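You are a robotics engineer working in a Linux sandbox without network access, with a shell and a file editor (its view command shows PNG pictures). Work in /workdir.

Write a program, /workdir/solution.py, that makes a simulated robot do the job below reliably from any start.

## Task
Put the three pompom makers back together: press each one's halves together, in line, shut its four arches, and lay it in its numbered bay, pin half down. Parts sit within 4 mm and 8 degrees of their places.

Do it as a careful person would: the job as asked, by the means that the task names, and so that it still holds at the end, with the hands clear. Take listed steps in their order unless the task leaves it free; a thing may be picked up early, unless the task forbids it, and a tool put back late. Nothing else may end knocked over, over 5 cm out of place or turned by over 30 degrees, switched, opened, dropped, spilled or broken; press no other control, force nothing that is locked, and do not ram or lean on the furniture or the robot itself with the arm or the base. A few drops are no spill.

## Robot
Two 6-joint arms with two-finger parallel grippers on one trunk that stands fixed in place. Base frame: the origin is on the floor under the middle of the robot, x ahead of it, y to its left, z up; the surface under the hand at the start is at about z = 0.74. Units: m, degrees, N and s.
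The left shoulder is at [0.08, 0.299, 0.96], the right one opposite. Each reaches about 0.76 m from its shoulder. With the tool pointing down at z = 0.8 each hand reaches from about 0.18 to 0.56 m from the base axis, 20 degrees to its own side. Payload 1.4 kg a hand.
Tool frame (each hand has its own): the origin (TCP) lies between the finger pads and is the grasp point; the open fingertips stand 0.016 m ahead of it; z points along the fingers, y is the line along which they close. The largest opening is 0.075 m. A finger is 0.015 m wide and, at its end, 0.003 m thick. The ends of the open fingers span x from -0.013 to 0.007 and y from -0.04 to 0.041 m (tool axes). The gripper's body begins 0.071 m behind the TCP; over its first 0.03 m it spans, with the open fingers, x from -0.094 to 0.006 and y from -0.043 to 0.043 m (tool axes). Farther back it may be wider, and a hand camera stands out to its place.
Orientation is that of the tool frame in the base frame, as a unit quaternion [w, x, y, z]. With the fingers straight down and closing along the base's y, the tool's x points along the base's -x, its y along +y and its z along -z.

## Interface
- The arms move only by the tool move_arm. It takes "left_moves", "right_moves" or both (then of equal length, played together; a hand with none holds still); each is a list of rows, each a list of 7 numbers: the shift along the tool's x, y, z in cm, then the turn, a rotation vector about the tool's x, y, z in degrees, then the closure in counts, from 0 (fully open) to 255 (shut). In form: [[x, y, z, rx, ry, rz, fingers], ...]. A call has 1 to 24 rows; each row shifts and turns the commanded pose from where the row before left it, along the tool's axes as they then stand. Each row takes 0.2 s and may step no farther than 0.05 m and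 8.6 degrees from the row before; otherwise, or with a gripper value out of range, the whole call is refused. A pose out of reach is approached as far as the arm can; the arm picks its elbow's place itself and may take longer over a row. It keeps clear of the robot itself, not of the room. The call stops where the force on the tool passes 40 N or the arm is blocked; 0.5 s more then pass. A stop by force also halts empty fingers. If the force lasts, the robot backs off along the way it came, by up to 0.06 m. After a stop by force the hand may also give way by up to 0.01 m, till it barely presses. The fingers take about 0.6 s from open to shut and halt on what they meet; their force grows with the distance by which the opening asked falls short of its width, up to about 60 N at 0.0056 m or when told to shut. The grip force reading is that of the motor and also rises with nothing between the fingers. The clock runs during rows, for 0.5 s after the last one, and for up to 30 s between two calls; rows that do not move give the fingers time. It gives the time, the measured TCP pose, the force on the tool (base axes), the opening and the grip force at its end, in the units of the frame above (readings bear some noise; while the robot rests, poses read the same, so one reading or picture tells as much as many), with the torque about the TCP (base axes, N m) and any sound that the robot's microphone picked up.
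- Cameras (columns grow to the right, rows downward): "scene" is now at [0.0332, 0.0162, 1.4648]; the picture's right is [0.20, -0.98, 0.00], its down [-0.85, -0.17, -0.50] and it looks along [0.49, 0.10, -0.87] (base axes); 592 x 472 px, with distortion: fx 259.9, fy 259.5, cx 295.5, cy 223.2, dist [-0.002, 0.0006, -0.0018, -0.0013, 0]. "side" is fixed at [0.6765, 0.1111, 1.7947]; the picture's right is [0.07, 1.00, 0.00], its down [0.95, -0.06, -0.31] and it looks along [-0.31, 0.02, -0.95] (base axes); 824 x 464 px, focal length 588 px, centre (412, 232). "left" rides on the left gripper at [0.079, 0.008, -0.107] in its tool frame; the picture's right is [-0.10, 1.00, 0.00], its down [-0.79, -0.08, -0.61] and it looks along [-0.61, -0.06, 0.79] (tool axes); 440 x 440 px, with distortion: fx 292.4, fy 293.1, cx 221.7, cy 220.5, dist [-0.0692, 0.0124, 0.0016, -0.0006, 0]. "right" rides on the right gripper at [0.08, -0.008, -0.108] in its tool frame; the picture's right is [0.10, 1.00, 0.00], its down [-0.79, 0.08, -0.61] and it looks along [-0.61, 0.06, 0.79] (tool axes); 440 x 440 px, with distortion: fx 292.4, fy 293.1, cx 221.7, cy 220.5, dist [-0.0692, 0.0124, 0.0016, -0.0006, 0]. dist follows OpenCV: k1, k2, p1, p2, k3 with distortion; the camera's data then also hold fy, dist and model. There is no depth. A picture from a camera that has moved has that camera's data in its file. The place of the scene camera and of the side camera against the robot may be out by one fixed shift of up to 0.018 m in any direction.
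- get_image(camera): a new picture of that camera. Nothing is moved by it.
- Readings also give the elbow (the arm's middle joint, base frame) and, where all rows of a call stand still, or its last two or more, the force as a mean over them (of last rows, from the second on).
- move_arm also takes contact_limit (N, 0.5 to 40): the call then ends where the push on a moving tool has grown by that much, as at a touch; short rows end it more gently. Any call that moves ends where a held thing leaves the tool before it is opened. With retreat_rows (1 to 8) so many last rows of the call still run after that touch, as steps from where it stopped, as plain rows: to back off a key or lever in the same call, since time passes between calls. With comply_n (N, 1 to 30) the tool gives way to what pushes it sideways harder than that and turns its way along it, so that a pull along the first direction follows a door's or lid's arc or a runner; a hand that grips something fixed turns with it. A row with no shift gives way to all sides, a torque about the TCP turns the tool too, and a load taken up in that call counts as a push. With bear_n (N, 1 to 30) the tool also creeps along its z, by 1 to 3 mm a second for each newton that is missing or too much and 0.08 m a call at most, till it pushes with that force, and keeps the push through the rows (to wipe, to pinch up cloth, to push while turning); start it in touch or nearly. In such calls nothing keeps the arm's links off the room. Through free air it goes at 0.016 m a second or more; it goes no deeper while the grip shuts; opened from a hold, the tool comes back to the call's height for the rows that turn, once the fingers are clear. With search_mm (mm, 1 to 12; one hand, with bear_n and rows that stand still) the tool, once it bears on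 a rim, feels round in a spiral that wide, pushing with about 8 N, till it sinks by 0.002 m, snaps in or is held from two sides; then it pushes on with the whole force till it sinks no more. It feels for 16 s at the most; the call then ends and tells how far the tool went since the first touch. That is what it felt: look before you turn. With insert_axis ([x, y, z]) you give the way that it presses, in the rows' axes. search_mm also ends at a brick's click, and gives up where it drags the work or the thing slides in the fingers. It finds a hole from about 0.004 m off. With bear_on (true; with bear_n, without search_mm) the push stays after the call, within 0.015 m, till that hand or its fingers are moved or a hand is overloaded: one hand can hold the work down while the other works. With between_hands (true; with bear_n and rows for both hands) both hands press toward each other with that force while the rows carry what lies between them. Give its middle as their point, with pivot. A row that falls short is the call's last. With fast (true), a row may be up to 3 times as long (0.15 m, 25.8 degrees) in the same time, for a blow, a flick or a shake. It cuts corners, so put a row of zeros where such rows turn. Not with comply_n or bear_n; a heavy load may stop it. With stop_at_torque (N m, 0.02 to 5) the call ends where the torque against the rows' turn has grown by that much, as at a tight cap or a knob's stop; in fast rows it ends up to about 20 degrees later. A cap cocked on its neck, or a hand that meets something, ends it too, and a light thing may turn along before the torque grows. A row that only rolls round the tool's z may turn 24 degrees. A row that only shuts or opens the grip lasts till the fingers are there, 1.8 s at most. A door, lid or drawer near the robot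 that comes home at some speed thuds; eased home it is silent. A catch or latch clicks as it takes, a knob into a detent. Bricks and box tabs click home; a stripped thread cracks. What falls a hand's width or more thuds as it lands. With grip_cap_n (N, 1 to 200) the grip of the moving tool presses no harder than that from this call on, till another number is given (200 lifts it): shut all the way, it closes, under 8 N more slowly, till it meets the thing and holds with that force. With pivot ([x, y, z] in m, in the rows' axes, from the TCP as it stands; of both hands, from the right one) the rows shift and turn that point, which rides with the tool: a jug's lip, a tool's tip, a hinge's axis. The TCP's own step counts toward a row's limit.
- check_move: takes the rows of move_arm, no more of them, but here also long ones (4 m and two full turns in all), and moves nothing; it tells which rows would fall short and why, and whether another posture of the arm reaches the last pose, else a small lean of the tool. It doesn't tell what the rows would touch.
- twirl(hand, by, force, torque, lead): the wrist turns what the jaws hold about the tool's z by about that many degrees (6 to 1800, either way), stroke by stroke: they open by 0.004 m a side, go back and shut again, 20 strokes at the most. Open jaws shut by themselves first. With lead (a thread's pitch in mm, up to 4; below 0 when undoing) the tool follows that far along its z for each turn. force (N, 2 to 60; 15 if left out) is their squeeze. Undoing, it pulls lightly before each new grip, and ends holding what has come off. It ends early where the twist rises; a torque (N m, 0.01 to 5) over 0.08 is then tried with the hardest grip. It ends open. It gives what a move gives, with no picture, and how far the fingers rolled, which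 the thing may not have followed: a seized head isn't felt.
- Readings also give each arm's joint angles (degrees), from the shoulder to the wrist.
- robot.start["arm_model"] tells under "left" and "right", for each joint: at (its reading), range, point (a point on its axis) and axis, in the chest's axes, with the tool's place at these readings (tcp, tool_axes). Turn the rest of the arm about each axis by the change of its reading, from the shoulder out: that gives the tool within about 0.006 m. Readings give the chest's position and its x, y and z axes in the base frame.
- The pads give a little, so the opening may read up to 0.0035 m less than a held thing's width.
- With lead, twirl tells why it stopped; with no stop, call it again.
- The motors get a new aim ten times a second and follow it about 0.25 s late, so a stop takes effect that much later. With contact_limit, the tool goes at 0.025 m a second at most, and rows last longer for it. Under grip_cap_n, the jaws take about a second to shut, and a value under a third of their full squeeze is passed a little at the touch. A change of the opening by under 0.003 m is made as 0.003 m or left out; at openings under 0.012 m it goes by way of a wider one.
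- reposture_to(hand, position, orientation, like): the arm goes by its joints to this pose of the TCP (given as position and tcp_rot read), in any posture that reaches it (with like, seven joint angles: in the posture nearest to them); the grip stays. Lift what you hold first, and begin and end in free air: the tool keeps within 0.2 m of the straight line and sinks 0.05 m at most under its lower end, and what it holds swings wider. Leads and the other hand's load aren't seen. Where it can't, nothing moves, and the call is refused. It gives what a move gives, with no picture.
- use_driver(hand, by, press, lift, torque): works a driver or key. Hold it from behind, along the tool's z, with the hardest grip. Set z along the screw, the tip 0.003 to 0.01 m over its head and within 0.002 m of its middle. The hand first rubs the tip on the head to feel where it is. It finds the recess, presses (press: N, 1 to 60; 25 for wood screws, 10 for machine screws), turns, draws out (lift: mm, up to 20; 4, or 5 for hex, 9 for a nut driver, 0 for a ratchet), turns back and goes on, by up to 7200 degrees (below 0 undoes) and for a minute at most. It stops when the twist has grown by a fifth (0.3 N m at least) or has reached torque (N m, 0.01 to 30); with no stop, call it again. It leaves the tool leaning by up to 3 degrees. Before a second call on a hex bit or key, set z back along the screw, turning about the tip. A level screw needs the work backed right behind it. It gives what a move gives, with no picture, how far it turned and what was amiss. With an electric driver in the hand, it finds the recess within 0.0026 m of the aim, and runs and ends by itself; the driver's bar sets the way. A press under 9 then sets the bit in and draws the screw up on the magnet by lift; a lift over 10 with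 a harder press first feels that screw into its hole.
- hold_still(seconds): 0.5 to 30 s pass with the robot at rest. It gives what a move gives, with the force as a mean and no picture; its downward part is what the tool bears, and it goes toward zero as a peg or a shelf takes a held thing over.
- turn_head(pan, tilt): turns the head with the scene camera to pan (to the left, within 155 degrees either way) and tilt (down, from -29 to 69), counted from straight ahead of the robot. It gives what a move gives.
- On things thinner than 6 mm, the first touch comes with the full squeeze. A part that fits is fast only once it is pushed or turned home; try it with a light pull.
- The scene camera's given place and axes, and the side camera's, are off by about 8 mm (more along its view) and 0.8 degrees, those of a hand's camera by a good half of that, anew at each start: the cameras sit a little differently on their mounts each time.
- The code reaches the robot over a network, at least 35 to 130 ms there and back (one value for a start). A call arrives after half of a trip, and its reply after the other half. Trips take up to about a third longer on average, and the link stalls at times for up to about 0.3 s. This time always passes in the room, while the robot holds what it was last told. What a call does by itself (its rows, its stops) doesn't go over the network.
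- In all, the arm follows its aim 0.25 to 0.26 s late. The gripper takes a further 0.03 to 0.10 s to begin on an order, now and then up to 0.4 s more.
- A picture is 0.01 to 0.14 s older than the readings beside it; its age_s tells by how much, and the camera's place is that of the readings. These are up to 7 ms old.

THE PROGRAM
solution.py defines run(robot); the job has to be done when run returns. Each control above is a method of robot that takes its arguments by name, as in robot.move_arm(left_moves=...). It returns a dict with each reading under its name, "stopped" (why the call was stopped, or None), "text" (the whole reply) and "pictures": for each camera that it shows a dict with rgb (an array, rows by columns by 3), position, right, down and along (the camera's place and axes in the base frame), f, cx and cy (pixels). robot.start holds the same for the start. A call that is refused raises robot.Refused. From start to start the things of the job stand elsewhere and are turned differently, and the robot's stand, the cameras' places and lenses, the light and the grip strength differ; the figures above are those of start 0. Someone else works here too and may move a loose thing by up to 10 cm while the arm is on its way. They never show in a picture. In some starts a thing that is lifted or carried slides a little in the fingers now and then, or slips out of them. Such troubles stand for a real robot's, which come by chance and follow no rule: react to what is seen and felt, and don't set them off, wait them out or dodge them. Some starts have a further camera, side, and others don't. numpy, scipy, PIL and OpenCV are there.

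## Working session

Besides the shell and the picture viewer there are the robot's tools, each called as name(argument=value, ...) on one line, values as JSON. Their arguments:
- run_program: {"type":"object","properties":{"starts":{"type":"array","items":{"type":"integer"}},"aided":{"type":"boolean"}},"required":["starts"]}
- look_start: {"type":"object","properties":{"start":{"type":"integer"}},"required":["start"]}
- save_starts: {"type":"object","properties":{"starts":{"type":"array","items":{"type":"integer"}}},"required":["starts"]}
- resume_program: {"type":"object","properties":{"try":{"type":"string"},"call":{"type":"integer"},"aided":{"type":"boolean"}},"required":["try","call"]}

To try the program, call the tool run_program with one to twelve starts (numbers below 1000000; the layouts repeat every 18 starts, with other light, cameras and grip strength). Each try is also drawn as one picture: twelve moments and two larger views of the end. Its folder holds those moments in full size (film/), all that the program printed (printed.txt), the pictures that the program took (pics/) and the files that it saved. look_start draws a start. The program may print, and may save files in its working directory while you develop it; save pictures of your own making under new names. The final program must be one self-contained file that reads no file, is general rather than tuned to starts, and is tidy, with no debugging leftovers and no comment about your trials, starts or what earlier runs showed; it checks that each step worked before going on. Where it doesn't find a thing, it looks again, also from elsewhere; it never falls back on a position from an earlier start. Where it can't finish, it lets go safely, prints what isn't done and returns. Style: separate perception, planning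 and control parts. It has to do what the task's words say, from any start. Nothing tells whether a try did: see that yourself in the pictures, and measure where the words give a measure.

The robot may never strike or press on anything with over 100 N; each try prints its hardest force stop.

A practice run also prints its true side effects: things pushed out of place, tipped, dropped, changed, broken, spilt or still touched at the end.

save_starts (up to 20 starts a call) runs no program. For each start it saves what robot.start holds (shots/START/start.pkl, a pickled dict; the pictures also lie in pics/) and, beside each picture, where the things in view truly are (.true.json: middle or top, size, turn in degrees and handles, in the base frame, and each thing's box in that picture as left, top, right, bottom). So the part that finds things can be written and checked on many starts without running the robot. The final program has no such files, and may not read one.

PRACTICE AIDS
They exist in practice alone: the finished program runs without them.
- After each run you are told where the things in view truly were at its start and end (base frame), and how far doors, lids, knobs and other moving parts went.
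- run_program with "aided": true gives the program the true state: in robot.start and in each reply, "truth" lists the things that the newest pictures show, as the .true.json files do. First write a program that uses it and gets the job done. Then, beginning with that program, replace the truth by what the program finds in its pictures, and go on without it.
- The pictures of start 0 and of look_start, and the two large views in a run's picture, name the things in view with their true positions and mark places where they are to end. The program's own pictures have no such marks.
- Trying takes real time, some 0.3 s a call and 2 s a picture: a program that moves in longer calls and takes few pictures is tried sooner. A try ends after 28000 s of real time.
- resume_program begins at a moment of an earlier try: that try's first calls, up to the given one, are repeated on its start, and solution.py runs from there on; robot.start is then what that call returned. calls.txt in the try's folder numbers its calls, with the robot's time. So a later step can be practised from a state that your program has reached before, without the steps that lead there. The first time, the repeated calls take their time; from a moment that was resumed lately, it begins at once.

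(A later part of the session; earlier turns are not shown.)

```bash
cd /workdir; cat src/8_job.py
```

```text
# =============================================================================================
# The job
# =============================================================================================

INNER_STATIONS, OUTER_STATIONS = (0.0, 0.16), (0.32, 0.42)          # of the survey, sideways from the board's middle
HEAD_POSES = ((0, 55), (25, 55), (-25, 55), (0, 65), (0, 40))       # pan and tilt in degrees
PRESS_FORCES, LATCHING_FORCE = (24, 29), 50                         # newtons
GRIPPED_WITHIN, LATCHED_WITHIN = 3.5 * MM, 1.2 * MM                 # of the width that the fingers should read
MAX_SETBACKS, MAX_SETBACKS_IN_A_ROW = 20, 8


@dataclass(frozen=True)
class Fitting:
    """How a part goes home: lined up at some height within some play along x and y,
    and sent a little beyond its seat; it may stay this short of it."""
    hover: float
    play: tuple
    beyond: float
    short: float


PIN_FIT = Fitting(13 * MM, (0.8 * MM, 0.8 * MM), 2 * MM, 6 * MM)
BAY_FIT = Fitting(20 * MM, (1.4 * MM, 0.9 * MM), 5 * MM, 2.4 * MM)


class Job:
    def __init__(self, robot):
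        self.robot = robot
        self.hands = left, right = [Hand(robot, side) for side in SIDES]
        left.partner, right.partner = right, left
        self.scene, self.swept, self.seated = Scene(self.hands), set(), set()
        self.things = self.scene.things
        self.begun = dict.fromkeys(SIZES, 0)
        self.setbacks_in_a_row, self.chance = 0, np.random.default_rng(0)

    def whim(self, count):
        return self.chance.random(count) * np.clip(0.5 * (self.setbacks_in_a_row - 1), 0, 3)

    def planner(self):
        return Planner(self.hands, self.scene.board, self.things, self.whim)

    # ----- Looking round

    def get_ready(self):
        """Clears the head's view, lets each camera see its own fingers, and finds the board."""
        for hand in self.hands:
            hand.open()
            hand.park()
            self.scene.see_fingers(hand)
        for pan, tilt in HEAD_POSES:
            self.robot.turn_head(pan=pan, tilt=tilt)
            self.scene.see_board(self.robot.get_image(camera="scene")["pictures"]["scene"])
            if self.scene.board is not None:
                return
        raise Setback("the board was not found")

    def survey(self):
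        """Looks the whole board over with both hands' cameras."""
        views, holder_seen = [], False
        first = min(self.hands, key=lambda hand: hand.parked)
        first.partner.park()
        for hand, outward in product((first, first.partner), INNER_STATIONS + OUTER_STATIONS):
            hand.open()
            hand.go(survey_pose(hand, self.scene.board, outward, self.whim))
            views.append(self.scene.look(hand))
            if outward in INNER_STATIONS:
                holder_seen |= self.scene.search_holder(views[-1])
        if not holder_seen:
            raise Setback("the holder was not found")
        self.scene.search_parts(views)
        self.seated = {size for size in self.seated if self.in_bay(size, (9 * MM, 9 * MM, 6 * MM), 10 * DEG)}

    def in_bay(self, size, within, askew):
        maker = self.things.get((size, "maker"))
        if not maker or not is_shut(maker):
            return False
        offset = bay_offset(self.things[HOLDER].pose, maker, size)
        return (np.abs(offset[:3]) < within).all() and np.abs(offset[3:]).max() < askew

    # ----- Taking and setting down

    def take(self, name, transfer):
        """Grips a part under the camera's eye and lifts it."""
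        hand, hold, place = transfer.hand, transfer.hold, self.approach(name, transfer)
        grip = place @ transfer.grip
        hand.move(grip, step=4 * MM)
        hand.nudge(grip, 1.2 * MM)
        hand.shut(hold.force)
        if abs(hand.gap - hold.width) > GRIPPED_WITHIN:
            raise Setback(f"the grip on the {title(name)} failed")
        hand.load = Load(name, self.scene.remove(name).at(inverse(hand.pose) @ place), hand.gap, hand.pose)
        hand.move(raised(hand.pose, (transfer.path[0] - place)[2, 3]), step=0.01)
        self.scene.see_load(hand)

    def approach(self, name, transfer):
        """Measures a part from afar and from close by, brings the fingers just short of their grip, and gives its place."""
        hand = transfer.hand
        hand.partner.park()
        hand.open()
        hand.go(self.things[name].pose @ transfer.grip @ FAR_LOOK)
        hand.move(settled(self.scene.locate(hand, name, 0.03).pose) @ transfer.grip @ NEAR_LOOK, step=0.015)
        place = settled(self.scene.locate(hand, name).pose)
        hand.open(transfer.hold.opening)
        hand.move(place @ transfer.grip @ JUST_SHORT, step=0.01)
        hand.nudge(place @ transfer.grip @ JUST_SHORT, slack=2)
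        return place

    def release(self, hand):
        """Lets go of the load where it is and draws the hand back."""
        self.things[hand.load.name] = hand.carried
        hand.move(hand.pose, touching=True)
        hand.open(hand.gap + 15 * MM)
        hand.rise(0.05)
        hand.open()

    def set_down(self, hand, place):
        name = hand.load.name
        hand.move(raised(hand.holding_at(place), 8 * MM), step=0.01)
        hand.move(raised(hand.holding_at(place), -4 * MM), step=3 * MM, touching=True)
        self.release(hand)
        self.scene.locate(hand, name)

    def fetch(self, name, goal, base=None):
        """Gets a part into a hand with a grip that suits the goal, setting it down on the way if need be."""
        for _ in range(3):
            transfer = self.planner().route(name, goal, base)
            self.take(name, transfer)
            if transfer.final:
                return transfer
            self.deliver(transfer)
        raise Setback(f"no good grip on the {title(name)} was found")

    def deliver(self, transfer):
        hand = transfer.hand
        hand.move(*hand.holding_at(transfer.path[1:-1]))
        self.scene.see_load(hand)
        self.set_down(hand, transfer.path[-1])

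    def lower_onto(self, hand, base, seat, fitting):
        """Lines the load up over its seat on the base and lowers it home."""
        def holding(height):
            return raised(hand.holding_at(home), height)

        home = levelled(self.things[base].pose) @ seat
        hand.move(holding(fitting.hover + 15 * MM), holding(fitting.hover + 2 * MM), step=0.01)
        for leniency in np.r_[1, 1, np.linspace(1, 2, 10)]:
            home = self.scene.see_over(hand, base) @ seat
            offset = difference(home, hand.carried.pose)
            if hand.arm.reach(holding(0))[ELBOW] < LEAST_BEND + 5 * DEG:
                break
            askew, astray = np.abs(offset[3:]).max(), np.abs(offset[:3] - (0, 0, fitting.hover)).max()
            if askew > 3 * DEG * leniency or astray > 8 * MM * leniency:
                hand.move(holding(fitting.hover + 2 * MM), step=0.01)
            elif np.linalg.norm(offset[:2] @ home[:2, :2] / fitting.play) > leniency:
                hand.nudge(pose((0, 0, fitting.hover) - offset[:3]) @ hand.pose, 0.4 * MM, slack=3)
            else:
                hand.move(raised(hand.pose, -offset[2] - fitting.beyond), step=2 * MM, touching=True)
                if (hand.carried.pose - home)[2, 3] < fitting.short * np.sqrt(leniency) or "snap" in hand.heard:
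                    return
                hand.move(raised(hand.pose, fitting.hover), holding(fitting.hover + 2 * MM), step=4 * MM)
        raise Setback(f"the {title(hand.load.name)} does not go home on the {title(base)}")

    # ----- The three steps for each maker

    def join(self, size):
        """Sets the socket half on the pin, presses it home, and lifts it to see that the pin half comes along."""
        pin, socket = (size, "pin"), (size, "socket")
        stacked = socket in company(self.things, pin)
        transfer = self.fetch(socket, levelled(self.things[pin].pose), pin)
        hand = transfer.hand
        self.things[pin] = self.things[pin].facing(yaw_of(transfer.path[-1]))
        way = hand.holding_at(transfer.path[1:-1])
        beside = outlook(hand, way[-1], self.things[pin])
        hand.move(*way[:-1], beside)
        presses = 0
        while not (presses or stacked) or self.scene.still_lies(hand, pin):
            if presses == 3:
                raise Setback(f"the halves of the {title((size, 'maker'))} do not hold together")
            self.scene.locate(hand, pin, 0.03)
            self.lower_onto(hand, pin, np.eye(4), PIN_FIT)
            self.scene.calibration.forget(pin)
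            hand.load.rest = hand.pose
            for force in PRESS_FORCES:
                hand.bear_down(force, hand.load.body.pose[:3, 3])
                if "snap" in hand.heard:
                    break
            hand.move(raised(hand.load.rest, 25 * MM), step=5 * MM)
            hand.move(beside, step=0.01)
            presses += 1
        lower = self.scene.remove(pin)
        maker = joined(size, lower, hand.carried)
        hand.load = replace(hand.load, name=(size, "maker"), body=maker.at(hand.load.body.pose))
        self.scene.joined.add(size)
        self.scene.see_load(hand)
        hand.move(way[-1], step=0.015)
        self.set_down(hand, levelled(lower.pose))

    def shut(self, size):
        """Sweeps both ends shut, and once more, a little farther, where an arch still stands open."""
        name = size, "maker"
        self.things[name] = self.things[name].facing(BENCH_YAW)
        sweepers = self.hands
        for last_angle in SWEEP_END * np.array([1, 1.6, 2.2]):
            leans = self.planner().leans_at(size, levelled(self.things[name].pose))
            places = self.stand_by(name, leans)
            for hand in sweepers:
                self.sweep(hand, size, places, leans, last_angle)
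            self.scene.calibration.forget(name)
            self.things[name] = Body(part_mesh(size, "maker"), places[hand], np.full(4, 5 * DEG))
            hand.partner.park()
            gaps = self.scene.locate(hand, name, swing=0.2).angles.reshape(2, 2).max(0)
            sweepers = [hand for hand in self.hands if gaps[SWEPT_END[hand.side]] > 13 * DEG]
            if not sweepers:
                break
        if not is_shut(self.things[name]):
            raise Setback(f"the arches of the {title(name)} are not shut")
        self.swept.add(size)

    def stand_by(self, name, leans):
        """Brings both hands, fingers shut, over a maker; gives its place as each hand sees it."""
        seen = {}
        for hand in sorted(self.hands, key=lambda hand: hand.parked):
            hand.shut(20)
            if hand.gap > 3 * MM:
                raise Setback(f"the {hand.side} hand's fingers have caught on something")
            hand.go(levelled(self.things[name].pose) @ HUB_TOP @ leans[hand.side] @ HUB_LOOK)
            place = self.scene.locate(hand, name, 0.03).pose
            seen[hand] = inverse(hand.pose) @ place
        return {hand: levelled(hand.pose @ seen[hand]) for hand in self.hands}

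    @staticmethod
    def sweep(hand, size, places, leans, last_angle):
        """The hand pushes the two arches of its end round their hinge, while its partner holds the hub down."""
        def at(angle):
            return places[hand] @ sweep_point(size, hand.side, angle) @ leans[hand.side]

        helper, start = hand.partner, hand.pose
        hub = places[helper] @ HUB_TOP @ leans[helper.side]
        helper.move(raised(hub, 15 * MM), step=0.015)
        helper.nudge(raised(hub, 15 * MM), slack=2)
        helper.move(raised(hub, -2 * MM), step=3 * MM, touching=True)
        helper.bear_down(10)
        hand.move(raised(at(SWEEP_START), 0.04))
        hand.move(at(SWEEP_START), step=0.01, touching=True)
        hand.move(*map(at, np.linspace(SWEEP_START, 20 * DEG, 21)[1:]), step=0.015, touching=True)
        hand.move(*map(at, np.linspace(20 * DEG, last_angle, 7)[1:]), touching=True)
        hand.move(at(25 * DEG), raised(at(25 * DEG), 0.04), start, step=0.01)
        helper.move(raised(hub, 20 * MM), hub @ HUB_LOOK, step=0.015)

    def latch(self, name):
        """Pinches all four arches at once; they are only as narrow as the ring when they are latched."""
        pinch = self.planner().pinch(name)
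        hand, hold = pinch.hand, pinch.hold
        hand.move(self.approach(name, pinch) @ pinch.grip, step=4 * MM)
        self.scene.calibration.forget(name)
        hand.shut(hold.force)
        if hand.gap > hold.width + LATCHED_WITHIN:
            for force in (LATCHING_FORCE, hold.force):
                hand.open(hold.opening)
                hand.shut(force)
        if not -GRIPPED_WITHIN < hand.gap - hold.width < LATCHED_WITHIN:
            self.swept.discard(name[0])
            raise Setback(f"the arches of the {title(name)} are not shut")
        self.things[name] = Body(self.things[name].mesh, self.things[name].pose, np.zeros(4))
        hand.open(hold.opening)
        hand.rise(0.055)

    def seat(self, size):
        """Lays the maker in its bay and looks whether it lies there."""
        name = size, "maker"
        if not company(self.things, name):
            self.latch(name)
        transfer = self.fetch(name, bay_pose(self.things[HOLDER].pose, size), HOLDER)
        hand = transfer.hand
        flipped = abs(wrap(yaw_of(transfer.path[-1]) - yaw_of(self.things[HOLDER].pose))) > np.pi / 2
        way = hand.holding_at(transfer.path[1:-1])
        hand.move(*way[:-2], ahead_of(way[-1], -65 * MM, up=15 * MM))
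        self.scene.locate(hand, HOLDER, 0.03)
        hand.move(way[-1])
        self.lower_onto(hand, HOLDER, bay_pose(np.eye(4), size) @ turn(z=np.pi * flipped), BAY_FIT)
        self.release(hand)
        self.scene.locate(hand, name, 4 * MM)
        if not self.in_bay(size, (7 * MM, 5 * MM, 3.5 * MM), 5 * DEG):
            raise Setback(f"the {title(name)} does not lie in its bay")
        self.seated.add(size)

    def finish_one(self):
        """Takes the maker that is easiest now through all the steps that it still needs."""
        todo = [size for size in SIZES if size not in self.seated]
        seen = set(self.things)
        at_hand = [size for size in todo if (size, "maker") in seen or {(size, "pin"), (size, "socket")} <= seen]
        if not at_hand or at_hand != todo and self.setbacks_in_a_row < 3:
            raise Setback("not all parts were found")
        for size in self.swept.intersection(at_hand) if self.setbacks_in_a_row < 4 else ():
            if (size, "maker") in self.things and is_shut(self.things[size, "maker"]):
                return self.seat(size)
        for size in at_hand:
            if (size, "pin") in self.things and (size, "socket") in company(self.things, (size, "pin")):
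                return self.join(size)
        planner = self.planner()
        benches = {size: planner.bench(size) for size in at_hand}
        size = min(benches, key=lambda size: benches[size].cost + self.begun[size])
        bench = benches[size]
        if not np.isfinite(bench.cost):
            raise Setback("there is no room to work")
        self.begun[size] += 1
        for name in bench.blockers:
            self.deliver(self.fetch(name, self.planner().aside(name, apply(bench.place, sweep_zone(size)))))
        lower = (size, "maker") if (size, "maker") in self.things else (size, "pin")
        if np.abs(difference(levelled(self.things[lower].facing(BENCH_YAW).pose), bench.place)).max() > 1e-3:
            self.deliver(self.fetch(lower, bench.place))
        if lower[1] == "pin":
            self.join(size)
        self.shut(size)
        self.seat(size)

    # ----- Setbacks

    def let_go(self, hand):
        """Puts back what the hand holds and brings the hand clear."""
        if hand.load:
            hand.rise(BOARD_TOP + 0.075 - hand.pose[2, 3])
            hand.go(raised(hand.load.rest, 0.05))
            hand.move(hand.load.rest, step=4 * MM, touching=True)
            self.release(hand)
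        if hand.gap > 3 * MM and hand.closure == 255:
            hand.open(hand.gap + 15 * MM)
        hand.rise(BOARD_TOP + 0.09 - hand.pose[2, 3])
        hand.park()
        hand.open()

    def clear_hands(self):
        for hand in self.hands:
            for attempt in range(6):
                try:
                    self.let_go(hand)
                    break
                except Exception as trouble:
                    print(f"While letting go: {trouble}.")
                    if attempt >= 3:
                        hand.load = None

    def run(self):
        setbacks = 0
        while setbacks < MAX_SETBACKS and self.setbacks_in_a_row < MAX_SETBACKS_IN_A_ROW:
            try:
                if self.scene.board is None:
                    self.get_ready()
                self.survey()
                if len(self.seated) == len(SIZES):
                    break
                self.finish_one()
                self.setbacks_in_a_row = 0
            except Exception as trouble:        # whatever went wrong, the hands let go and the job starts from a fresh look
                print(f"Looking again, because {trouble}.")
                setbacks, self.setbacks_in_a_row = setbacks + 1, self.setbacks_in_a_row + 1
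                self.clear_hands()
        self.clear_hands()
        for size in SIZES:
            print(f"The {title((size, 'maker'))} " + ("lies shut in its bay." if size in self.seated else "is NOT done."))


def run(robot):
    Job(robot).run()
```

```bash
cd /workdir; cat dev/t19.py dev/t20.py dev/t21.py dev/case.py dev/x11.py dev/wrapper.py; cat tmp/plans.txt; ls runs | tail -40
```

```text
"""All candidate sightings of one size in a survey, with crops."""
import sys; sys.path.insert(0,'/workdir/dev')
from case import *
import pom
def crop(view,body,text):
    px,_=view.project(body.faces().reshape(-1,3)); c=(px.min(0)+px.max(0))/2; r=max(np.ptp(px,axis=0).max()/2+12,50)
    M=np.array([[150/r,0,150-c[0]*150/r],[0,150/r,150-c[1]*150/r]])
    im=cv2.warpAffine(view.image,M,(300,300),flags=cv2.INTER_CUBIC).clip(0,255); raw=im.copy()
    p,dep=view.project(body.faces()); p=p*150/r+M[:,2]; ids,_=rasterise(p,dep,300,300); L=np.r_[body.mesh.link+1,0][ids]
    e=(L!=np.roll(L,1,0))|(L!=np.roll(L,1,1)); im[e]=0.4*im[e]+0.6*np.array((255,255,0))
    b=cv2.warpAffine(view.board,M,(300,300))>0.5; im[(b!=np.roll(b,1,0))|(b!=np.roll(b,1,1))]=(255,0,0)
    out=np.uint8(np.vstack([raw,im]))[...,::-1].copy(); cv2.putText(out,text,(3,15),0,0.45,(0,0,255),1); return out
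if __name__=='__main__':
  ims=[]
  for path in sys.argv[1:]:
    scene,(views,),k,tr=case(path); S=[]
    _s=pom.sight
    def sight(top,name,*a,**k):
        s=_s(top,name,*a,**k)
        if s and name[0]==38: S.append(s); ims.append(crop(s.view,s.fit.body,f'{name[1]} {s.fit.agreement:.2f} {fmt(s.fit.body.pose)[:16]}'))
        return s
    pom.sight=sight; scene.search_parts(views); pom.sight=_s
    print(path,[(s.name[1],round(s.fit.agreement,2),fmt(s.fit.body.pose)) for s in S])
  ims=ims[:12]
  while len(ims)%6: ims.append(0*ims[0])
  cv2.imwrite('/workdir/tmp/v.jpg',np.vstack([np.hstack(ims[i:i+6]) for i in range(0,len(ims),6)]),[1,92])
"""Features of true and false white sightings, searched from scratch."""
import sys; sys.path.insert(0,'/workdir/dev')
from case import *
import pom
k,m=int(sys.argv[1]),int(sys.argv[2]); out=[]
paths=sorted(glob.glob('/workdir/runs/041*/c*_search_parts.pkl'))
for d in sorted(glob.glob('/workdir/runs/03[3-8]*')):
    ps=sorted(glob.glob(d+'/c*_search_parts.pkl'))
    paths+=ps[:1]
    if 'start158' in d or 'start164' in d: paths+=ps[1:6]
t0=time.time()
for path in paths[k::m]:
    try: scene,(views,),_,tr=case(path)
    except Exception as e: print(path,e); continue
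    if len(views)<4 or HOLDER not in scene.things: continue
    truth={}
    for kind in ('pin','socket'):
        try: truth[kind]=true_half(tr,38,kind)[0]
        except KeyError: pass
    _b=ColourEvidence.bears_out
    def bears(self,fit):
        ok=_b(self,fit)
        if fit.agreement>0.6 and fit.body.mesh in [part_mesh(38,kk) for kk in ('pin','socket','maker')]:
            v=self.view; faces,arches=fit.body.faces(),fit.body.mesh.link>0
            hub0=v.silhouette(faces[~arches]); hub=hub0*self.weight; rest0=v.silhouette(faces[arches])*(1-hub0); rest=rest0*self.weight
            L=v.traits[...,2]; q=lambda w,p: float(np.percentile(L[w>0.5],p)) if (w>0.5).any() else np.nan
            kind=MESHES[id(fit.body.mesh)][1]; p=fit.body.pose[:3,3]
            out.append(dict(path=path[14:],kind=kind,a=fit.agreement,ok=ok,p=p,local=apply(inverse(scene.board),p),d={kk:np.linalg.norm((p-t)[:2]) for kk,t in truth.items()},
              grey=np.average(self.grey,weights=hub+1e-6),alike=np.average(self.alike,weights=rest+1e-6),hub=[q(hub,x) for x in (10,25,50)],rest=[q(rest,x) for x in (50,75,90)],
              red=np.average(redness_of(v.traits),weights=hub+1e-6),onb=np.average(v.board,weights=hub+1e-6),hubvis=hub.sum()/max(hub0.sum(),1),hubpx=hub.sum(),restpx=rest.sum(),angles=fit.body.angles,
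              inview=float(((v.project(faces[:,0])[0]>0)&(v.project(faces[:,0])[0]<440)).all(1).mean())))
        return ok
    Mesh.__eq__=lambda a,b: a is b
    ColourEvidence.bears_out=bears
    holder=scene.things[HOLDER]; known=holder.faces()[np.isin(holder.mesh.material,list(LABEL.values()))]
    taken=[b for n,b in scene.things.items() if n!=HOLDER and n[0]!=38]
    if not taken:
        for z in (58,48):
            top=TopView(views,scene.board,0.012,known); f=scene._search_size(top,z,taken); taken+=[s.fit.body for s in f.values()]
    known=np.concatenate([known,*(b.faces() for b in taken)])
    top=TopView(views,scene.board,0.012,known); top.rule_out_behind(holder.pose)
    list(recognise_parts(top,38,('maker','pin','socket'),ANY_OPENING,taken))
    ColourEvidence.bears_out=_b
    print(path,len(out),int(time.time()-t0),flush=True)
    pickle.dump(out,open(f'/workdir/tmp/t20_{k}.pkl','wb'))
import pickle,numpy as np
np.set_printoptions(precision=2,suppress=True,linewidth=170)
R=sum((pickle.load(open(f'/workdir/tmp/t20_{k}.pkl','rb')) for k in (0,1)),[])
for r in R:
    d=r['d']; stacked=len(d)==2 and max(d.values())<0.03
    r['true']=(r['kind']=='maker' and stacked) or (not stacked and d.get(r['kind'],9)<0.03)
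    r['false']=len(d)==2 and min(d.values())>0.04
    r['c']=r['rest'][1]-r['hub'][1]
T=[r for r in R if r['true'] and r['a']>0.72]; F=[r for r in R if r['false'] and r['a']>0.62]
print(len(R),len(T),len(F),sum(r['ok'] for r in F),sum(not r['ok'] for r in T))
Fo=[r for r in F if r['ok']]
for nm,f in dict(a=lambda r:r['a'],grey=lambda r:r['grey'],h10=lambda r:r['hub'][0],h25=lambda r:r['hub'][1],h50=lambda r:r['hub'][2],r75=lambda r:r['rest'][1],c=lambda r:r['c'],c2=lambda r:r['rest'][2]-r['hub'][2],red=lambda r:r['red'],vis=lambda r:r['hubvis'],inview=lambda r:r['inview']).items():
    print(f'{nm:6}','T',np.nanpercentile([f(r) for r in T],(0,2,10,50,90,98,100)),'F',np.nanpercentile([f(r) for r in Fo],(0,2,10,50,90,98,100)))
if __name__=='__main__':
  for r in sorted(Fo,key=lambda r:-r['a'])[:40]: print(r['path'][:17],r['kind'][0],f"a{r['a']:.2f}",r['local'][:2],f"g{r['grey']:.2f} onb{r['onb']:.1f} red{r['red']:.2f} c{r['c']:.2f}",np.array(r['hub']),np.array(r['rest']),f"vis{r['hubvis']:.1f} in{r['inview']:.1f}",(r['angles']*57.3).round())
  print()
  for r in sorted(T,key=lambda r:r['c'])[:14]: print(r['path'][:17],r['kind'][0],f"a{r['a']:.2f}",r['ok'],r['local'][:2],f"g{r['grey']:.2f} onb{r['onb']:.1f} red{r['red']:.2f} c{r['c']:.2f}",np.array(r['hub']),np.array(r['rest']),f"vis{r['hubvis']:.1f} in{r['inview']:.1f}",(r['angles']*57.3).round())
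import sys; sys.path.insert(0,'/workdir/dev')
from dv import *
import glob
class Fake:
    def __init__(s,pic): s.pic=pic
    def get_image(s,camera): return s.pic
def case(path):
    c=pickle.load(open(path,'rb')); scene,a,k=loads(c['case'],Fake(c['picture']))
    for v in a[0] if c['name']=='search_parts' else a[:1] if c['name']=='search_holder' else ():
        v.board,v.traits=np.ones_like(v.usable),colour_traits(blur(v.image,0.7)); v.mark_board(scene.board)
    return scene,a,k,c['truth']
"""Puts parts off the board first, forgets them, then does the job (only the first maker unless WHOLE)."""
import full
from full import *
PLANS=[
 {(38,'pin'):(0.0,0.53,60),(38,'socket'):(0.05,-0.54,100)},
 {(38,'pin'):(-0.06,0.50,0),(38,'socket'):(0.04,-0.50,10)},
 {(38,'pin'):(-0.12,0.55,100),(38,'socket'):(-0.1,-0.55,60)},
 {(38,'pin'):(0.17,0.36,80),(38,'socket'):(-0.16,-0.38,95)},
 {(48,'pin'):(0.02,0.54,30),(48,'socket'):(0.1,-0.53,150)},
 {(58,'pin'):(0.06,0.53,0),(58,'socket'):(-0.05,-0.54,120)},
]
class Stop(BaseException): pass
def run(robot):
    G['robot']=robot=Rec(robot); G['log']=open('log.txt','w'); G['save']=False; t=time.time()
    job=Job(robot); job.get_ready(); job.survey(); b=job.scene.board
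    table=eval(open('/workdir/tmp/plans.txt').read()); key=min(table,key=lambda k:np.hypot(k[0]-b[0,3],k[1]-b[1,3])); plan=PLANS[table[key]]
    log('PLAN',plan)
    for name,(x,y,yaw) in plan.items():
        for dx,dyaw in product((0,-0.06,0.06,-0.1),(0,30,-30)):
            goal=b@level(x+dx,y,REST[name[1]]-0.009*(not on_board(b,apply(b,(x+dx,y,0)))),(yaw+dyaw)*DEG)
            rooms=job.planner().ground.rooms(apply_all(goal[None],footprint(job.things[name])))
            if min(r[0] for n,r in rooms.items() if n!=name)>0.012 and np.isfinite(job.planner().transfer(name,job.things[name].pose,goal).cost): break
        else: log('no place',name); continue
        try: job.deliver(job.fetch(name,goal))
        except Setback as e: log('placing:',e)
        job.clear_hands(); job.scene.remove(name)
    G['save']=True; size=next(iter(plan))[0]
    job.begun={s:0 if s==size else 50 for s in SIZES}
    def shut(self,size): raise Stop()
    Job.shut=shut
    try: job.run()
    except Stop: job.clear_hands()
    print(f"cpu {time.process_time():.0f} s, {robot.n} calls")
import sys; sys.path.insert(0,'/workdir/dev')
from full import run
{(0.436,0.07):0,(0.386,0.02):1,(0.436,-0.03):2,(0.436,-0.08):3,(0.486,-0.08):4,(0.536,0.02):1}
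035_start128
035_start171
035_start172
035_start175
036_start1000
036_start1001
036_start1002
036_start1003
036_start1004
036_start1005
037_start111
037_start156
037_start157
037_start158
037_start159
037_start170
038_start119
038_start122
038_start127
038_start130
038_start131
038_start158
039_start1006
039_start1007
039_start1008
039_start1009
039_start1010
039_start1011
040_start108
040_start132
040_start136
040_start139
040_start167
040_start174
041_start108
041_start132
041_start136
041_start139
041_start167
041_start174
```

```bash
cd /workdir; export OMP_NUM_THREADS=1; python dev/t21.py; grep -n "HOLDER_HALF\|BOARD_HALF" src/*.py | head -30; sed -n 1,120p src/2_fit.py
```

```text
1181 126 527 114 14
a      T [0.72 0.73 0.77 0.87 0.96 0.97 0.98] F [0.62 0.62 0.65 0.77 0.87 0.9  0.9 ]
grey   T [0.03 0.09 0.21 0.65 0.84 0.98 0.99] F [0.21 0.25 0.33 0.44 0.54 0.64 0.87]
h10    T [-0.62 -0.53 -0.46 -0.25 -0.07 -0.03  0.01] F [-0.71 -0.36 -0.23  0.03  0.23  0.31  0.36]
h25    T [-0.41 -0.38 -0.35 -0.14 -0.03  0.22  0.34] F [-0.49 -0.2  -0.11  0.13  0.32  0.37  0.37]
h50    T [-0.27 -0.26 -0.23 -0.07  0.02  0.57  0.63] F [-0.1  -0.08  0.04  0.3   0.41  0.45  0.53]
r75    T [0.26 0.3  0.34 0.54 0.74 0.78 0.81] F [-0.02  0.04  0.07  0.44  0.6   0.64  0.76]
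c      T [0.2  0.31 0.47 0.63 1.08 1.12 1.16] F [-0.12  0.03  0.11  0.25  0.44  0.59  0.69]
c2     T [-0.14  0.11  0.49  0.66  1.    1.05  1.07] F [-0.13 -0.01  0.12  0.22  0.36  0.47  0.55]
red    T [-0.3  -0.3  -0.28 -0.24 -0.14 -0.04 -0.03] F [-0.33 -0.32 -0.3  -0.23 -0.18 -0.1   0.23]
vis    T [0.13 0.51 1.   1.   1.   1.   1.  ] F [0.01 0.29 0.76 1.   1.   1.   1.  ]
inview T [0.61 0.87 1.   1.   1.   1.   1.  ] F [0.73 1.   1.   1.   1.   1.   1.  ]
041_start174/c111 p a0.90 [0.17 0.11] g0.37 onb0.3 red-0.24 c0.25 [0.12 0.32 0.4 ] [0.5  0.57 0.58] vis0.6 in1.0 [161.   1.]
035_start175/c022 p a0.90 [0.19 0.13] g0.26 onb0.8 red-0.23 c0.31 [0.07 0.28 0.41] [0.5  0.59 0.6 ] vis1.0 in1.0 [161.  -4.]
037_start157/c022 p a0.90 [0.15 0.15] g0.36 onb0.7 red-0.24 c0.28 [0.05 0.27 0.38] [0.43 0.55 0.58] vis1.0 in1.0 [173.  -3.]
035_start107/c022 p a0.89 [0.16 0.14] g0.24 onb0.6 red-0.27 c0.10 [0.16 0.37 0.43] [0.42 0.46 0.54] vis0.8 in1.0 [177.   3.]
034_start169/c019 s a0.89 [ 0.18 -0.15] g0.21 onb0.3 red-0.30 c0.02 [0.31 0.37 0.53] [0.35 0.39 0.4 ] vis1.0 in1.0 [ -3. 169.]
041_start174/c111 s a0.88 [0.17 0.11] g0.52 onb0.0 red-0.31 c0.07 [0.36 0.37 0.37] [0.41 0.44 0.52] vis0.0 in1.0 [160.   6.]
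041_start136/c086 p a0.87 [0.19 0.11] g0.28 onb0.7 red-0.20 c0.25 [0.12 0.27 0.35] [0.44 0.52 0.62] vis1.0 in1.0 [167.  -1.]
041_start139/c089 p a0.87 [0.17 0.13] g0.31 onb0.7 red-0.25 c0.23 [0.14 0.3  0.4 ] [0.51 0.53 0.54] vis1.0 in1.0 [174.  -1.]
041_start174/c091 m a0.87 [0.17 0.13] g0.53 onb0.0 red-0.24 c0.41 [0.06 0.17 0.37] [0.53 0.58 0.6 ] vis1.0 in1.0 [140.  -3. 139.  -0.]
035_start175/c022 p a0.87 [0.19 0.12] g0.25 onb0.7 red-0.25 c0.22 [0.28 0.36 0.41] [0.48 0.58 0.6 ] vis1.0 in1.0 [170.   2.]
037_start157/c022 p a0.87 [0.16 0.13] g0.44 onb0.6 red-0.26 c0.29 [0.19 0.27 0.36] [0.43 0.56 0.58] vis1.0 in1.0 [170.   0.]
041_start174/c091 m a0.87 [0.17 0.11] g0.57 onb0.0 red-0.20 c0.41 [0.06 0.17 0.35] [0.52 0.57 0.6 ] vis1.0 in1.0 [159.  12. 161.   5.]
035_start107/c022 p a0.86 [0.17 0.1 ] g0.31 onb0.5 red-0.26 c0.19 [0.22 0.3  0.4 ] [0.45 0.49 0.52] vis1.0 in1.0 [155.  -2.]
034_start166/c019 p a0.86 [0.19 0.13] g0.59 onb0.6 red-0.24 c0.51 [0.02 0.1  0.21] [0.47 0.61 0.64] vis1.0 in1.0 [159.  -7.]
034_start166/c019 p a0.85 [0.19 0.15] g0.50 onb0.7 red-0.23 c0.55 [0.02 0.09 0.21] [0.57 0.64 0.65] vis1.0 in1.0 [170.  -1.]
041_start174/c111 m a0.84 [0.17 0.11] g0.57 onb0.0 red-0.21 c0.39 [0.05 0.17 0.34] [0.51 0.56 0.6 ] vis1.0 in1.0 [161.  11. 158.   7.]
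038_start158/c023 p a0.84 [ 0.15 -0.22] g0.34 onb0.4 red-0.24 c0.18 [0.01 0.29 0.38] [0.39 0.47 0.53] vis0.9 in1.0 [169.   0.]
041_start139/c089 p a0.84 [0.18 0.11] g0.34 onb0.7 red-0.25 c0.23 [0.2  0.3  0.37] [0.5  0.53 0.54] vis1.0 in1.0 [173.   0.]
041_start174/c131 p a0.84 [0.18 0.12] g0.30 onb0.6 red-0.24 c0.24 [0.2  0.31 0.4 ] [0.48 0.55 0.6 ] vis1.0 in1.0 [171.  15.]
041_start139/c089 p a0.84 [-0.05 -0.39] g0.42 onb1.0 red-0.23 c0.43 [-0.25 -0.11  0.14] [0.03 0.31 0.41] vis1.0 in1.0 [179.  -3.]
037_start157/c022 p a0.84 [0.17 0.13] g0.49 onb0.5 red-0.26 c0.27 [0.21 0.26 0.35] [0.42 0.53 0.58] vis1.0 in1.0 [170.   2.]
038_start158/c552 p a0.83 [ 0.16 -0.2 ] g0.35 onb0.5 red-0.27 c0.20 [0.11 0.31 0.39] [0.45 0.51 0.54] vis1.0 in1.0 [176.  -1.]
041_start108/c088 m a0.83 [0.19 0.14] g0.38 onb0.0 red-0.21 c0.33 [0.16 0.3  0.45] [0.58 0.63 0.66] vis1.0 in1.0 [21. 28. 13. 22.]
037_start157/c022 p a0.83 [-0.06 -0.38] g0.42 onb1.0 red-0.21 c0.36 [-0.2  -0.09  0.21] [-0.    0.27  0.38] vis1.0 in1.0 [177.  -3.]
038_start127/c023 p a0.83 [0.18 0.11] g0.55 onb0.2 red-0.28 c0.22 [0.23 0.28 0.34] [0.43 0.5  0.54] vis1.0 in1.0 [169.  15.]
038_start158/c376 p a0.82 [ 0.15 -0.17] g0.29 onb0.6 red-0.25 c0.20 [0.03 0.28 0.4 ] [0.44 0.49 0.51] vis1.0 in1.0 [154.  -7.]
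038_start158/c552 p a0.82 [ 0.17 -0.24] g0.54 onb0.1 red-0.30 c0.16 [0.24 0.29 0.35] [0.4  0.45 0.52] vis1.0 in1.0 [170.   5.]
041_start174/c131 m a0.82 [0.17 0.11] g0.65 onb0.0 red-0.18 c0.49 [0.03 0.11 0.29] [0.54 0.59 0.61] vis1.0 in1.0 [169.  -2. 170.  -1.]
035_start107/c022 p a0.82 [-0.04 -0.39] g0.48 onb1.0 red-0.21 c0.13 [-0.16 -0.08  0.16] [0.02 0.05 0.3 ] vis1.0 in1.0 [171.  -2.]
041_start108/c156 p a0.82 [0.18 0.11] g0.87 onb0.0 red0.23 c0.59 [-0.39 -0.23  0.08] [0.27 0.36 0.41] vis1.0 in0.7 [170.   8.]
035_start172/c023 p a0.82 [-0.04 -0.41] g0.39 onb1.0 red-0.16 c0.29 [-0.27 -0.17 -0.07] [0.06 0.12 0.26] vis1.0 in1.0 [ -3. 172.]
034_start169/c019 p a0.82 [ 0.18 -0.18] g0.37 onb0.7 red-0.22 c0.36 [0.   0.06 0.32] [0.36 0.42 0.49] vis1.0 in1.0 [169.  -0.]
034_start169/c019 m a0.81 [ 0.19 -0.16] g0.31 onb0.4 red-0.30 c0.28 [0.22 0.34 0.42] [0.58 0.62 0.64] vis1.0 in1.0 [167.  -7. 171.  -0.]
041_start174/c131 p a0.81 [0.19 0.1 ] g0.35 onb0.0 red-0.26 c0.20 [0.17 0.35 0.45] [0.52 0.55 0.59] vis1.0 in1.0 [168.  18.]
041_start174/c173 s a0.81 [ 0.16 -0.23] g0.31 onb0.0 red-0.32 c0.21 [0.3  0.36 0.45] [0.54 0.57 0.59] vis0.7 in1.0 [178.   8.]
037_start156/c023 p a0.81 [ 0.01 -0.43] g0.35 onb1.0 red-0.17 c0.17 [-0.17 -0.08  0.02] [0.02 0.08 0.32] vis1.0 in1.0 [170.  -2.]
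041_start108/c156 s a0.81 [0.18 0.11] g0.47 onb0.0 red0.06 c-0.12 [0.07 0.32 0.4 ] [0.01 0.19 0.32] vis1.0 in0.7 [170.   1.]
037_start158/c311 s a0.81 [ 0.15 -0.13] g0.46 onb0.2 red-0.31 c0.12 [0.23 0.31 0.39] [0.36 0.43 0.46] vis1.0 in1.0 [ -3. 172.]
034_start169/c019 m a0.81 [ 0.21 -0.21] g0.45 onb0.0 red-0.29 c0.37 [0.05 0.26 0.41] [0.6  0.63 0.64] vis0.6 in1.0 [120.   3. 121.   5.]
034_start169/c019 p a0.80 [ 0.18 -0.18] g0.38 onb0.7 red-0.22 c0.34 [0.   0.08 0.32] [0.36 0.42 0.5 ] vis1.0 in1.0 [169.   0.]

038_start119/c022 s a0.84 False [-0.   -0.44] g0.18 onb0.4 red-0.26 c0.20 [-0.03  0.21  0.63] [0.29 0.41 0.48] vis1.0 in1.0 [112.  20.]
037_start158/c023 s a0.79 False [ 0.   -0.42] g0.18 onb0.3 red-0.28 c0.27 [-0.07  0.34  0.6 ] [0.36 0.61 0.63] vis1.0 in1.0 [116. 170.]
034_start164/c351 m a0.75 True [0.12 0.08] g0.37 onb1.0 red-0.12 c0.30 [-0.17 -0.03  0.08] [0.04 0.26 0.38] vis0.9 in1.0 [ -3. 171.  15. 171.]
034_start164/c509 m a0.84 True [0.12 0.09] g0.33 onb1.0 red-0.17 c0.32 [-0.02  0.04  0.2 ] [0.24 0.36 0.44] vis0.5 in1.0 [ 0.  1. -2. -0.]
038_start158/c023 s a0.78 False [ 0.01 -0.43] g0.21 onb0.3 red-0.28 c0.36 [-0.07  0.27  0.6 ] [0.37 0.62 0.64] vis1.0 in1.0 [116. 170.]
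034_start169/c019 s a0.83 False [ 0.03 -0.38] g0.13 onb1.0 red-0.04 c0.36 [-0.06 -0.03  0.01] [0.18 0.34 0.43] vis1.0 in1.0 [112. 170.]
034_start164/c351 m a0.85 True [0.12 0.09] g0.48 onb1.0 red-0.20 c0.37 [-0.08 -0.03  0.08] [0.21 0.34 0.43] vis0.8 in1.0 [-0. -1.  1. -3.]
041_start139/c089 s a0.84 True [-0.09 -0.42] g0.73 onb1.0 red-0.26 c0.43 [-0.19 -0.12 -0.06] [0.02 0.31 0.46] vis1.0 in1.0 [170. 128.]
034_start164/c212 m a0.86 False [0.13 0.09] g0.21 onb1.0 red-0.14 c0.43 [-0.07 -0.02  0.19] [0.3  0.42 0.51] vis0.5 in1.0 [-0. -1. -1. -2.]
038_start119/c022 s a0.77 False [ 0.02 -0.43] g0.18 onb0.9 red-0.07 c0.44 [-0.05 -0.03  0.01] [0.26 0.41 0.49] vis1.0 in1.0 [108.  22.]
034_start163/c019 s a0.89 True [-0.07 -0.04] g0.67 onb1.0 red-0.24 c0.45 [-0.28 -0.15 -0.05] [0.14 0.3  0.39] vis1.0 in1.0 [166. 171.]
034_start163/c019 s a0.86 True [-0.07 -0.05] g0.68 onb1.0 red-0.24 c0.46 [-0.2  -0.14 -0.07] [0.23 0.33 0.41] vis1.0 in1.0 [166. 172.]
037_start111/c024 s a0.87 True [-0.01 -0.43] g0.78 onb0.8 red-0.26 c0.46 [-0.19 -0.11 -0.06] [0.24 0.35 0.42] vis1.0 in1.0 [163. 163.]
037_start111/c024 s a0.89 True [-0.01 -0.43] g0.77 onb0.8 red-0.25 c0.47 [-0.19 -0.11 -0.06] [0.25 0.36 0.43] vis1.0 in1.0 [170. 166.]
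src/1_shapes.py:13:BOARD_HALF, HOLDER_HALF = np.array([180, 440]) * MM, np.array([69, 107]) * MM
src/1_shapes.py:158:    return (np.abs(apply(inverse(board), points)[..., :2]) < BOARD_HALF - margin).all(-1)
src/1_shapes.py:238:            return (np.abs(apply(inverse(things[a].pose), things[b].pose[:3, 3])[:2]) < HOLDER_HALF + 0.01).all()
src/3_find.py:90:        (score, cell), = peaks(response(brown, contrast_kernel(stencil(rectangle(0, 0, *BOARD_HALF), yaw, 0.49))), 1)
src/3_find.py:99:        self.points = grid(board[:2, 3] - BOARD_HALF - 0.14, board[:2, 3] + BOARD_HALF + 0.14, BOARD_TOP + height)
src/3_find.py:110:        self.off_limits |= (local[..., 0] > HOLDER_HALF[0] - 0.02) & (np.abs(local[..., 1]) < HOLDER_HALF[1] + 0.01)
src/3_find.py:150:        shapes = [("wood", rectangle(0, 0, *HOLDER_HALF), 1 / 2)]
src/6_plan.py:141:        self.board, self.low = board, board[:2, 3] - BOARD_HALF - 0.2
src/6_plan.py:142:        self.shape = np.int32((BOARD_HALF + 0.2) * 2 / CELL)
src/6_plan.py:167:        behind = points[..., 0] - 0.15 * (points[..., 2] - BOARD_TOP) - self.board[0, 3] - BOARD_HALF[0]
src/6_plan.py:198:        xs, ys = (np.arange(-(half // step), half // step + 1) * step for half, step in zip(BOARD_HALF - margin, spacing))
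src/6_plan.py:202:        inside = (BOARD_HALF - np.abs(apply(inverse(self.board), places[:, :3, 3])[:, :2])).min(1)
src/6_plan.py:349:        before = BOARD_HALF[0] + 0.045 + height * np.tan(pitch)

# =============================================================================================
# Perception: fitting shapes to a picture
# =============================================================================================

OPPONENT = np.float32([[0.33, 0.33, 0.33], [1, 0, -1], [-0.5, 1, -0.5]])

# Schedules of a fit, stage by stage: pixel size, iterations, and whether light and shade count beside colour.
NEAR_BY_COLOUR = ((3, 6, False), (2, 4, False), (1, 10, True))
WIDE_BY_COLOUR = ((6, 6, False),) + NEAR_BY_COLOUR
FAR_BY_COLOUR = ((10, 6, False),) + WIDE_BY_COLOUR
NEAR_BY_SHADE = ((3, 4, True), (2, 3, True), (1, 10, True))
CLOSE_BY_SHADE, CLOSEST_BY_SHADE = NEAR_BY_SHADE[1:], ((1, 12, True),)
WIDE_BY_SHADE = ((6, 6, True), (3, 6, True), (2, 4, True), (1, 10, True))


def blur(image, sigma):
    return cv2.GaussianBlur(image, (0, 0), sigma)


def colour_traits(rgb):
    """Greenness, blueness and lightness; a change of light shifts them alike for all colours."""
    log = np.log(rgb + 8)
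    return np.stack([log[..., 1] - log[..., 0], log[..., 2] - log[..., 1], log.mean(-1)], -1)


def redness_of(traits):
    return -traits[..., 0] - traits[..., 1]


def filled_in(image, known, reach):
    """The image as carried over from its known pixels to all others."""
    known = known[..., None]
    return ((blur(image * known, reach) + 0.003 * blur(image * known, 10) + 1e-6 * image.mean((0, 1)))
            / (blur(known, reach) + 0.003 * blur(known, 10) + 1e-6)[..., None])


def camera_pose(picture):
    u, _, v = np.linalg.svd(np.array([picture["right"], picture["down"], picture["along"]], float).T)
    return pose(picture["position"], u @ v)


class View:
    """An undistorted picture with its camera and the pixels that are of use."""

    def __init__(self, picture, camera):
        self.camera = camera
        self.focal = np.array([picture["f"], picture.get("fy", picture["f"])])
        self.centre = np.array([picture["cx"], picture["cy"]])
        lens = np.array([[self.focal[0], 0, self.centre[0]], [0, self.focal[1], self.centre[1]], [0, 0, 1]])
        self.size = np.array(picture["rgb"].shape[1::-1])
        maps = cv2.initUndistortRectifyMap(lens, np.array(picture.get("dist", [0] * 5), float), None, lens,
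                                           tuple(self.size), cv2.CV_32FC1)
        self.image = cv2.remap(np.float32(picture["rgb"]), *maps, cv2.INTER_CUBIC, None, cv2.BORDER_REPLICATE).clip(0, 255)
        self.usable = cv2.remap(np.ones(self.image.shape[:2], np.float32), *maps, cv2.INTER_NEAREST)
        self.fingers, self.clear_of_fingers = [], np.ones_like(self.usable)
        self.board, self.traits = np.ones_like(self.usable), colour_traits(blur(self.image, 0.7))

    def project(self, points):
        local = apply(inverse(self.camera), points)
        depth = np.maximum(local[..., 2:], 1e-3)
        return local[..., :2] / depth * self.focal + self.centre, depth[..., 0]

    def hide(self, corners, mask=None):
        """Leaves out whatever lies behind the convex solid with these corners."""
        steps = np.linspace(0, 1, 6)[:, None, None, None]
        pixels, depth = self.project((corners[:, None] * steps + corners * (1 - steps)).reshape(-1, 3))
        if (depth > 0.015).sum() > 2:
            cv2.fillConvexPoly(self.usable if mask is None else mask, cv2.convexHull(np.int32(pixels[depth > 0.015])), 0)

    def mark_board(self, board):
        """Finds the pixels behind which the board lies, and takes all colours against the bare board nearby."""
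        pixels = np.dstack(np.meshgrid(*map(np.arange, self.size)))
        rays = np.dstack([(pixels - self.centre) / self.focal, np.ones(pixels.shape[:2])]) @ self.camera[:3, :3].T
        ground = self.camera[:3, 3] + rays * (BOARD_TOP - self.camera[2, 3]) / np.minimum(rays[..., 2:], -1e-3)
        inner = on_board(board, ground, 0.03) & (self.usable * self.clear_of_fingers > 0)
        if inner.sum() < 1000:
            return
        self.traits -= np.median(self.traits[inner], 0)
        redness = redness_of(self.traits)
        brown = np.uint8(on_board(board, ground, -0.03) & (redness > -0.16) & (cv2.dilate(redness, np.ones((7, 7))) < 0.2))
        _, patches = cv2.connectedComponents(cv2.morphologyEx(brown, cv2.MORPH_OPEN, np.ones((3, 3))))
        brown = np.isin(patches, patches[inner]) & (patches > 0)
        if brown.any():
            self.board = cv2.fillConvexPoly(np.zeros_like(self.usable), cv2.convexHull(cv2.findNonZero(np.uint8(brown))), 1)
            bare = np.float32(brown & (np.abs(self.traits) < (0.1, 0.08, 0.7)).all(2))
            self.traits -= blur(self.traits * bare[..., None], 20) / (blur(bare, 20) + 0.02)[..., None]

    def silhouette(self, faces, thickness=1):
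        pixels, depth = self.project(faces)
        corners = np.int32(pixels[depth.min(1) > 0.02] * 8)
        return cv2.polylines(np.zeros_like(self.usable), list(corners), True, 1, thickness, shift=3)


def rasterise(pixels, depth, width, height):
    """Index of the nearest triangle (-1 for none) and its inverse depth at each pixel."""
    def spans(first, count):
        return np.arange(count.sum()) - np.repeat(np.cumsum(count) - count - first, count)

    def safe(divisor):
        return np.where(np.abs(divisor) < 1e-9, 1e-9, divisor)

    def whole(values, limit):
        return np.clip(np.ceil(values), 0, limit).astype(int)

    top = whole(pixels[..., 1].min(1), height)
    rows = whole(pixels[..., 1].max(1), height) - top
    face, y = np.repeat(np.arange(len(pixels)), rows), spans(top, rows)
    a = pixels[face]
    b = np.roll(a, 1, 1)
    along = (y[:, None] - a[..., 1]) / safe(b[..., 1] - a[..., 1])
    crossing, x = (along >= 0) & (along <= 1), a[..., 0] + along * (b[..., 0] - a[..., 0])
    left = whole(np.where(crossing, x, 1e9).min(1), width)
    count = np.maximum(whole(np.where(crossing, x, -1e9).max(1), width) - left, 0)
    corners = np.dstack([pixels, 1 / depth])
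    normal = np.cross(corners[:, 1] - corners[:, 0], corners[:, 2] - corners[:, 0])
    slope = -normal[:, :2] / safe(normal[:, 2:])
    offset = corners[:, 0, 2] - (slope * pixels[:, 0]).sum(1)
    x = spans(left, count)
    nearness = np.repeat(offset[face] + slope[face, 1] * y, count) + np.repeat(slope[face, 0], count) * x
```

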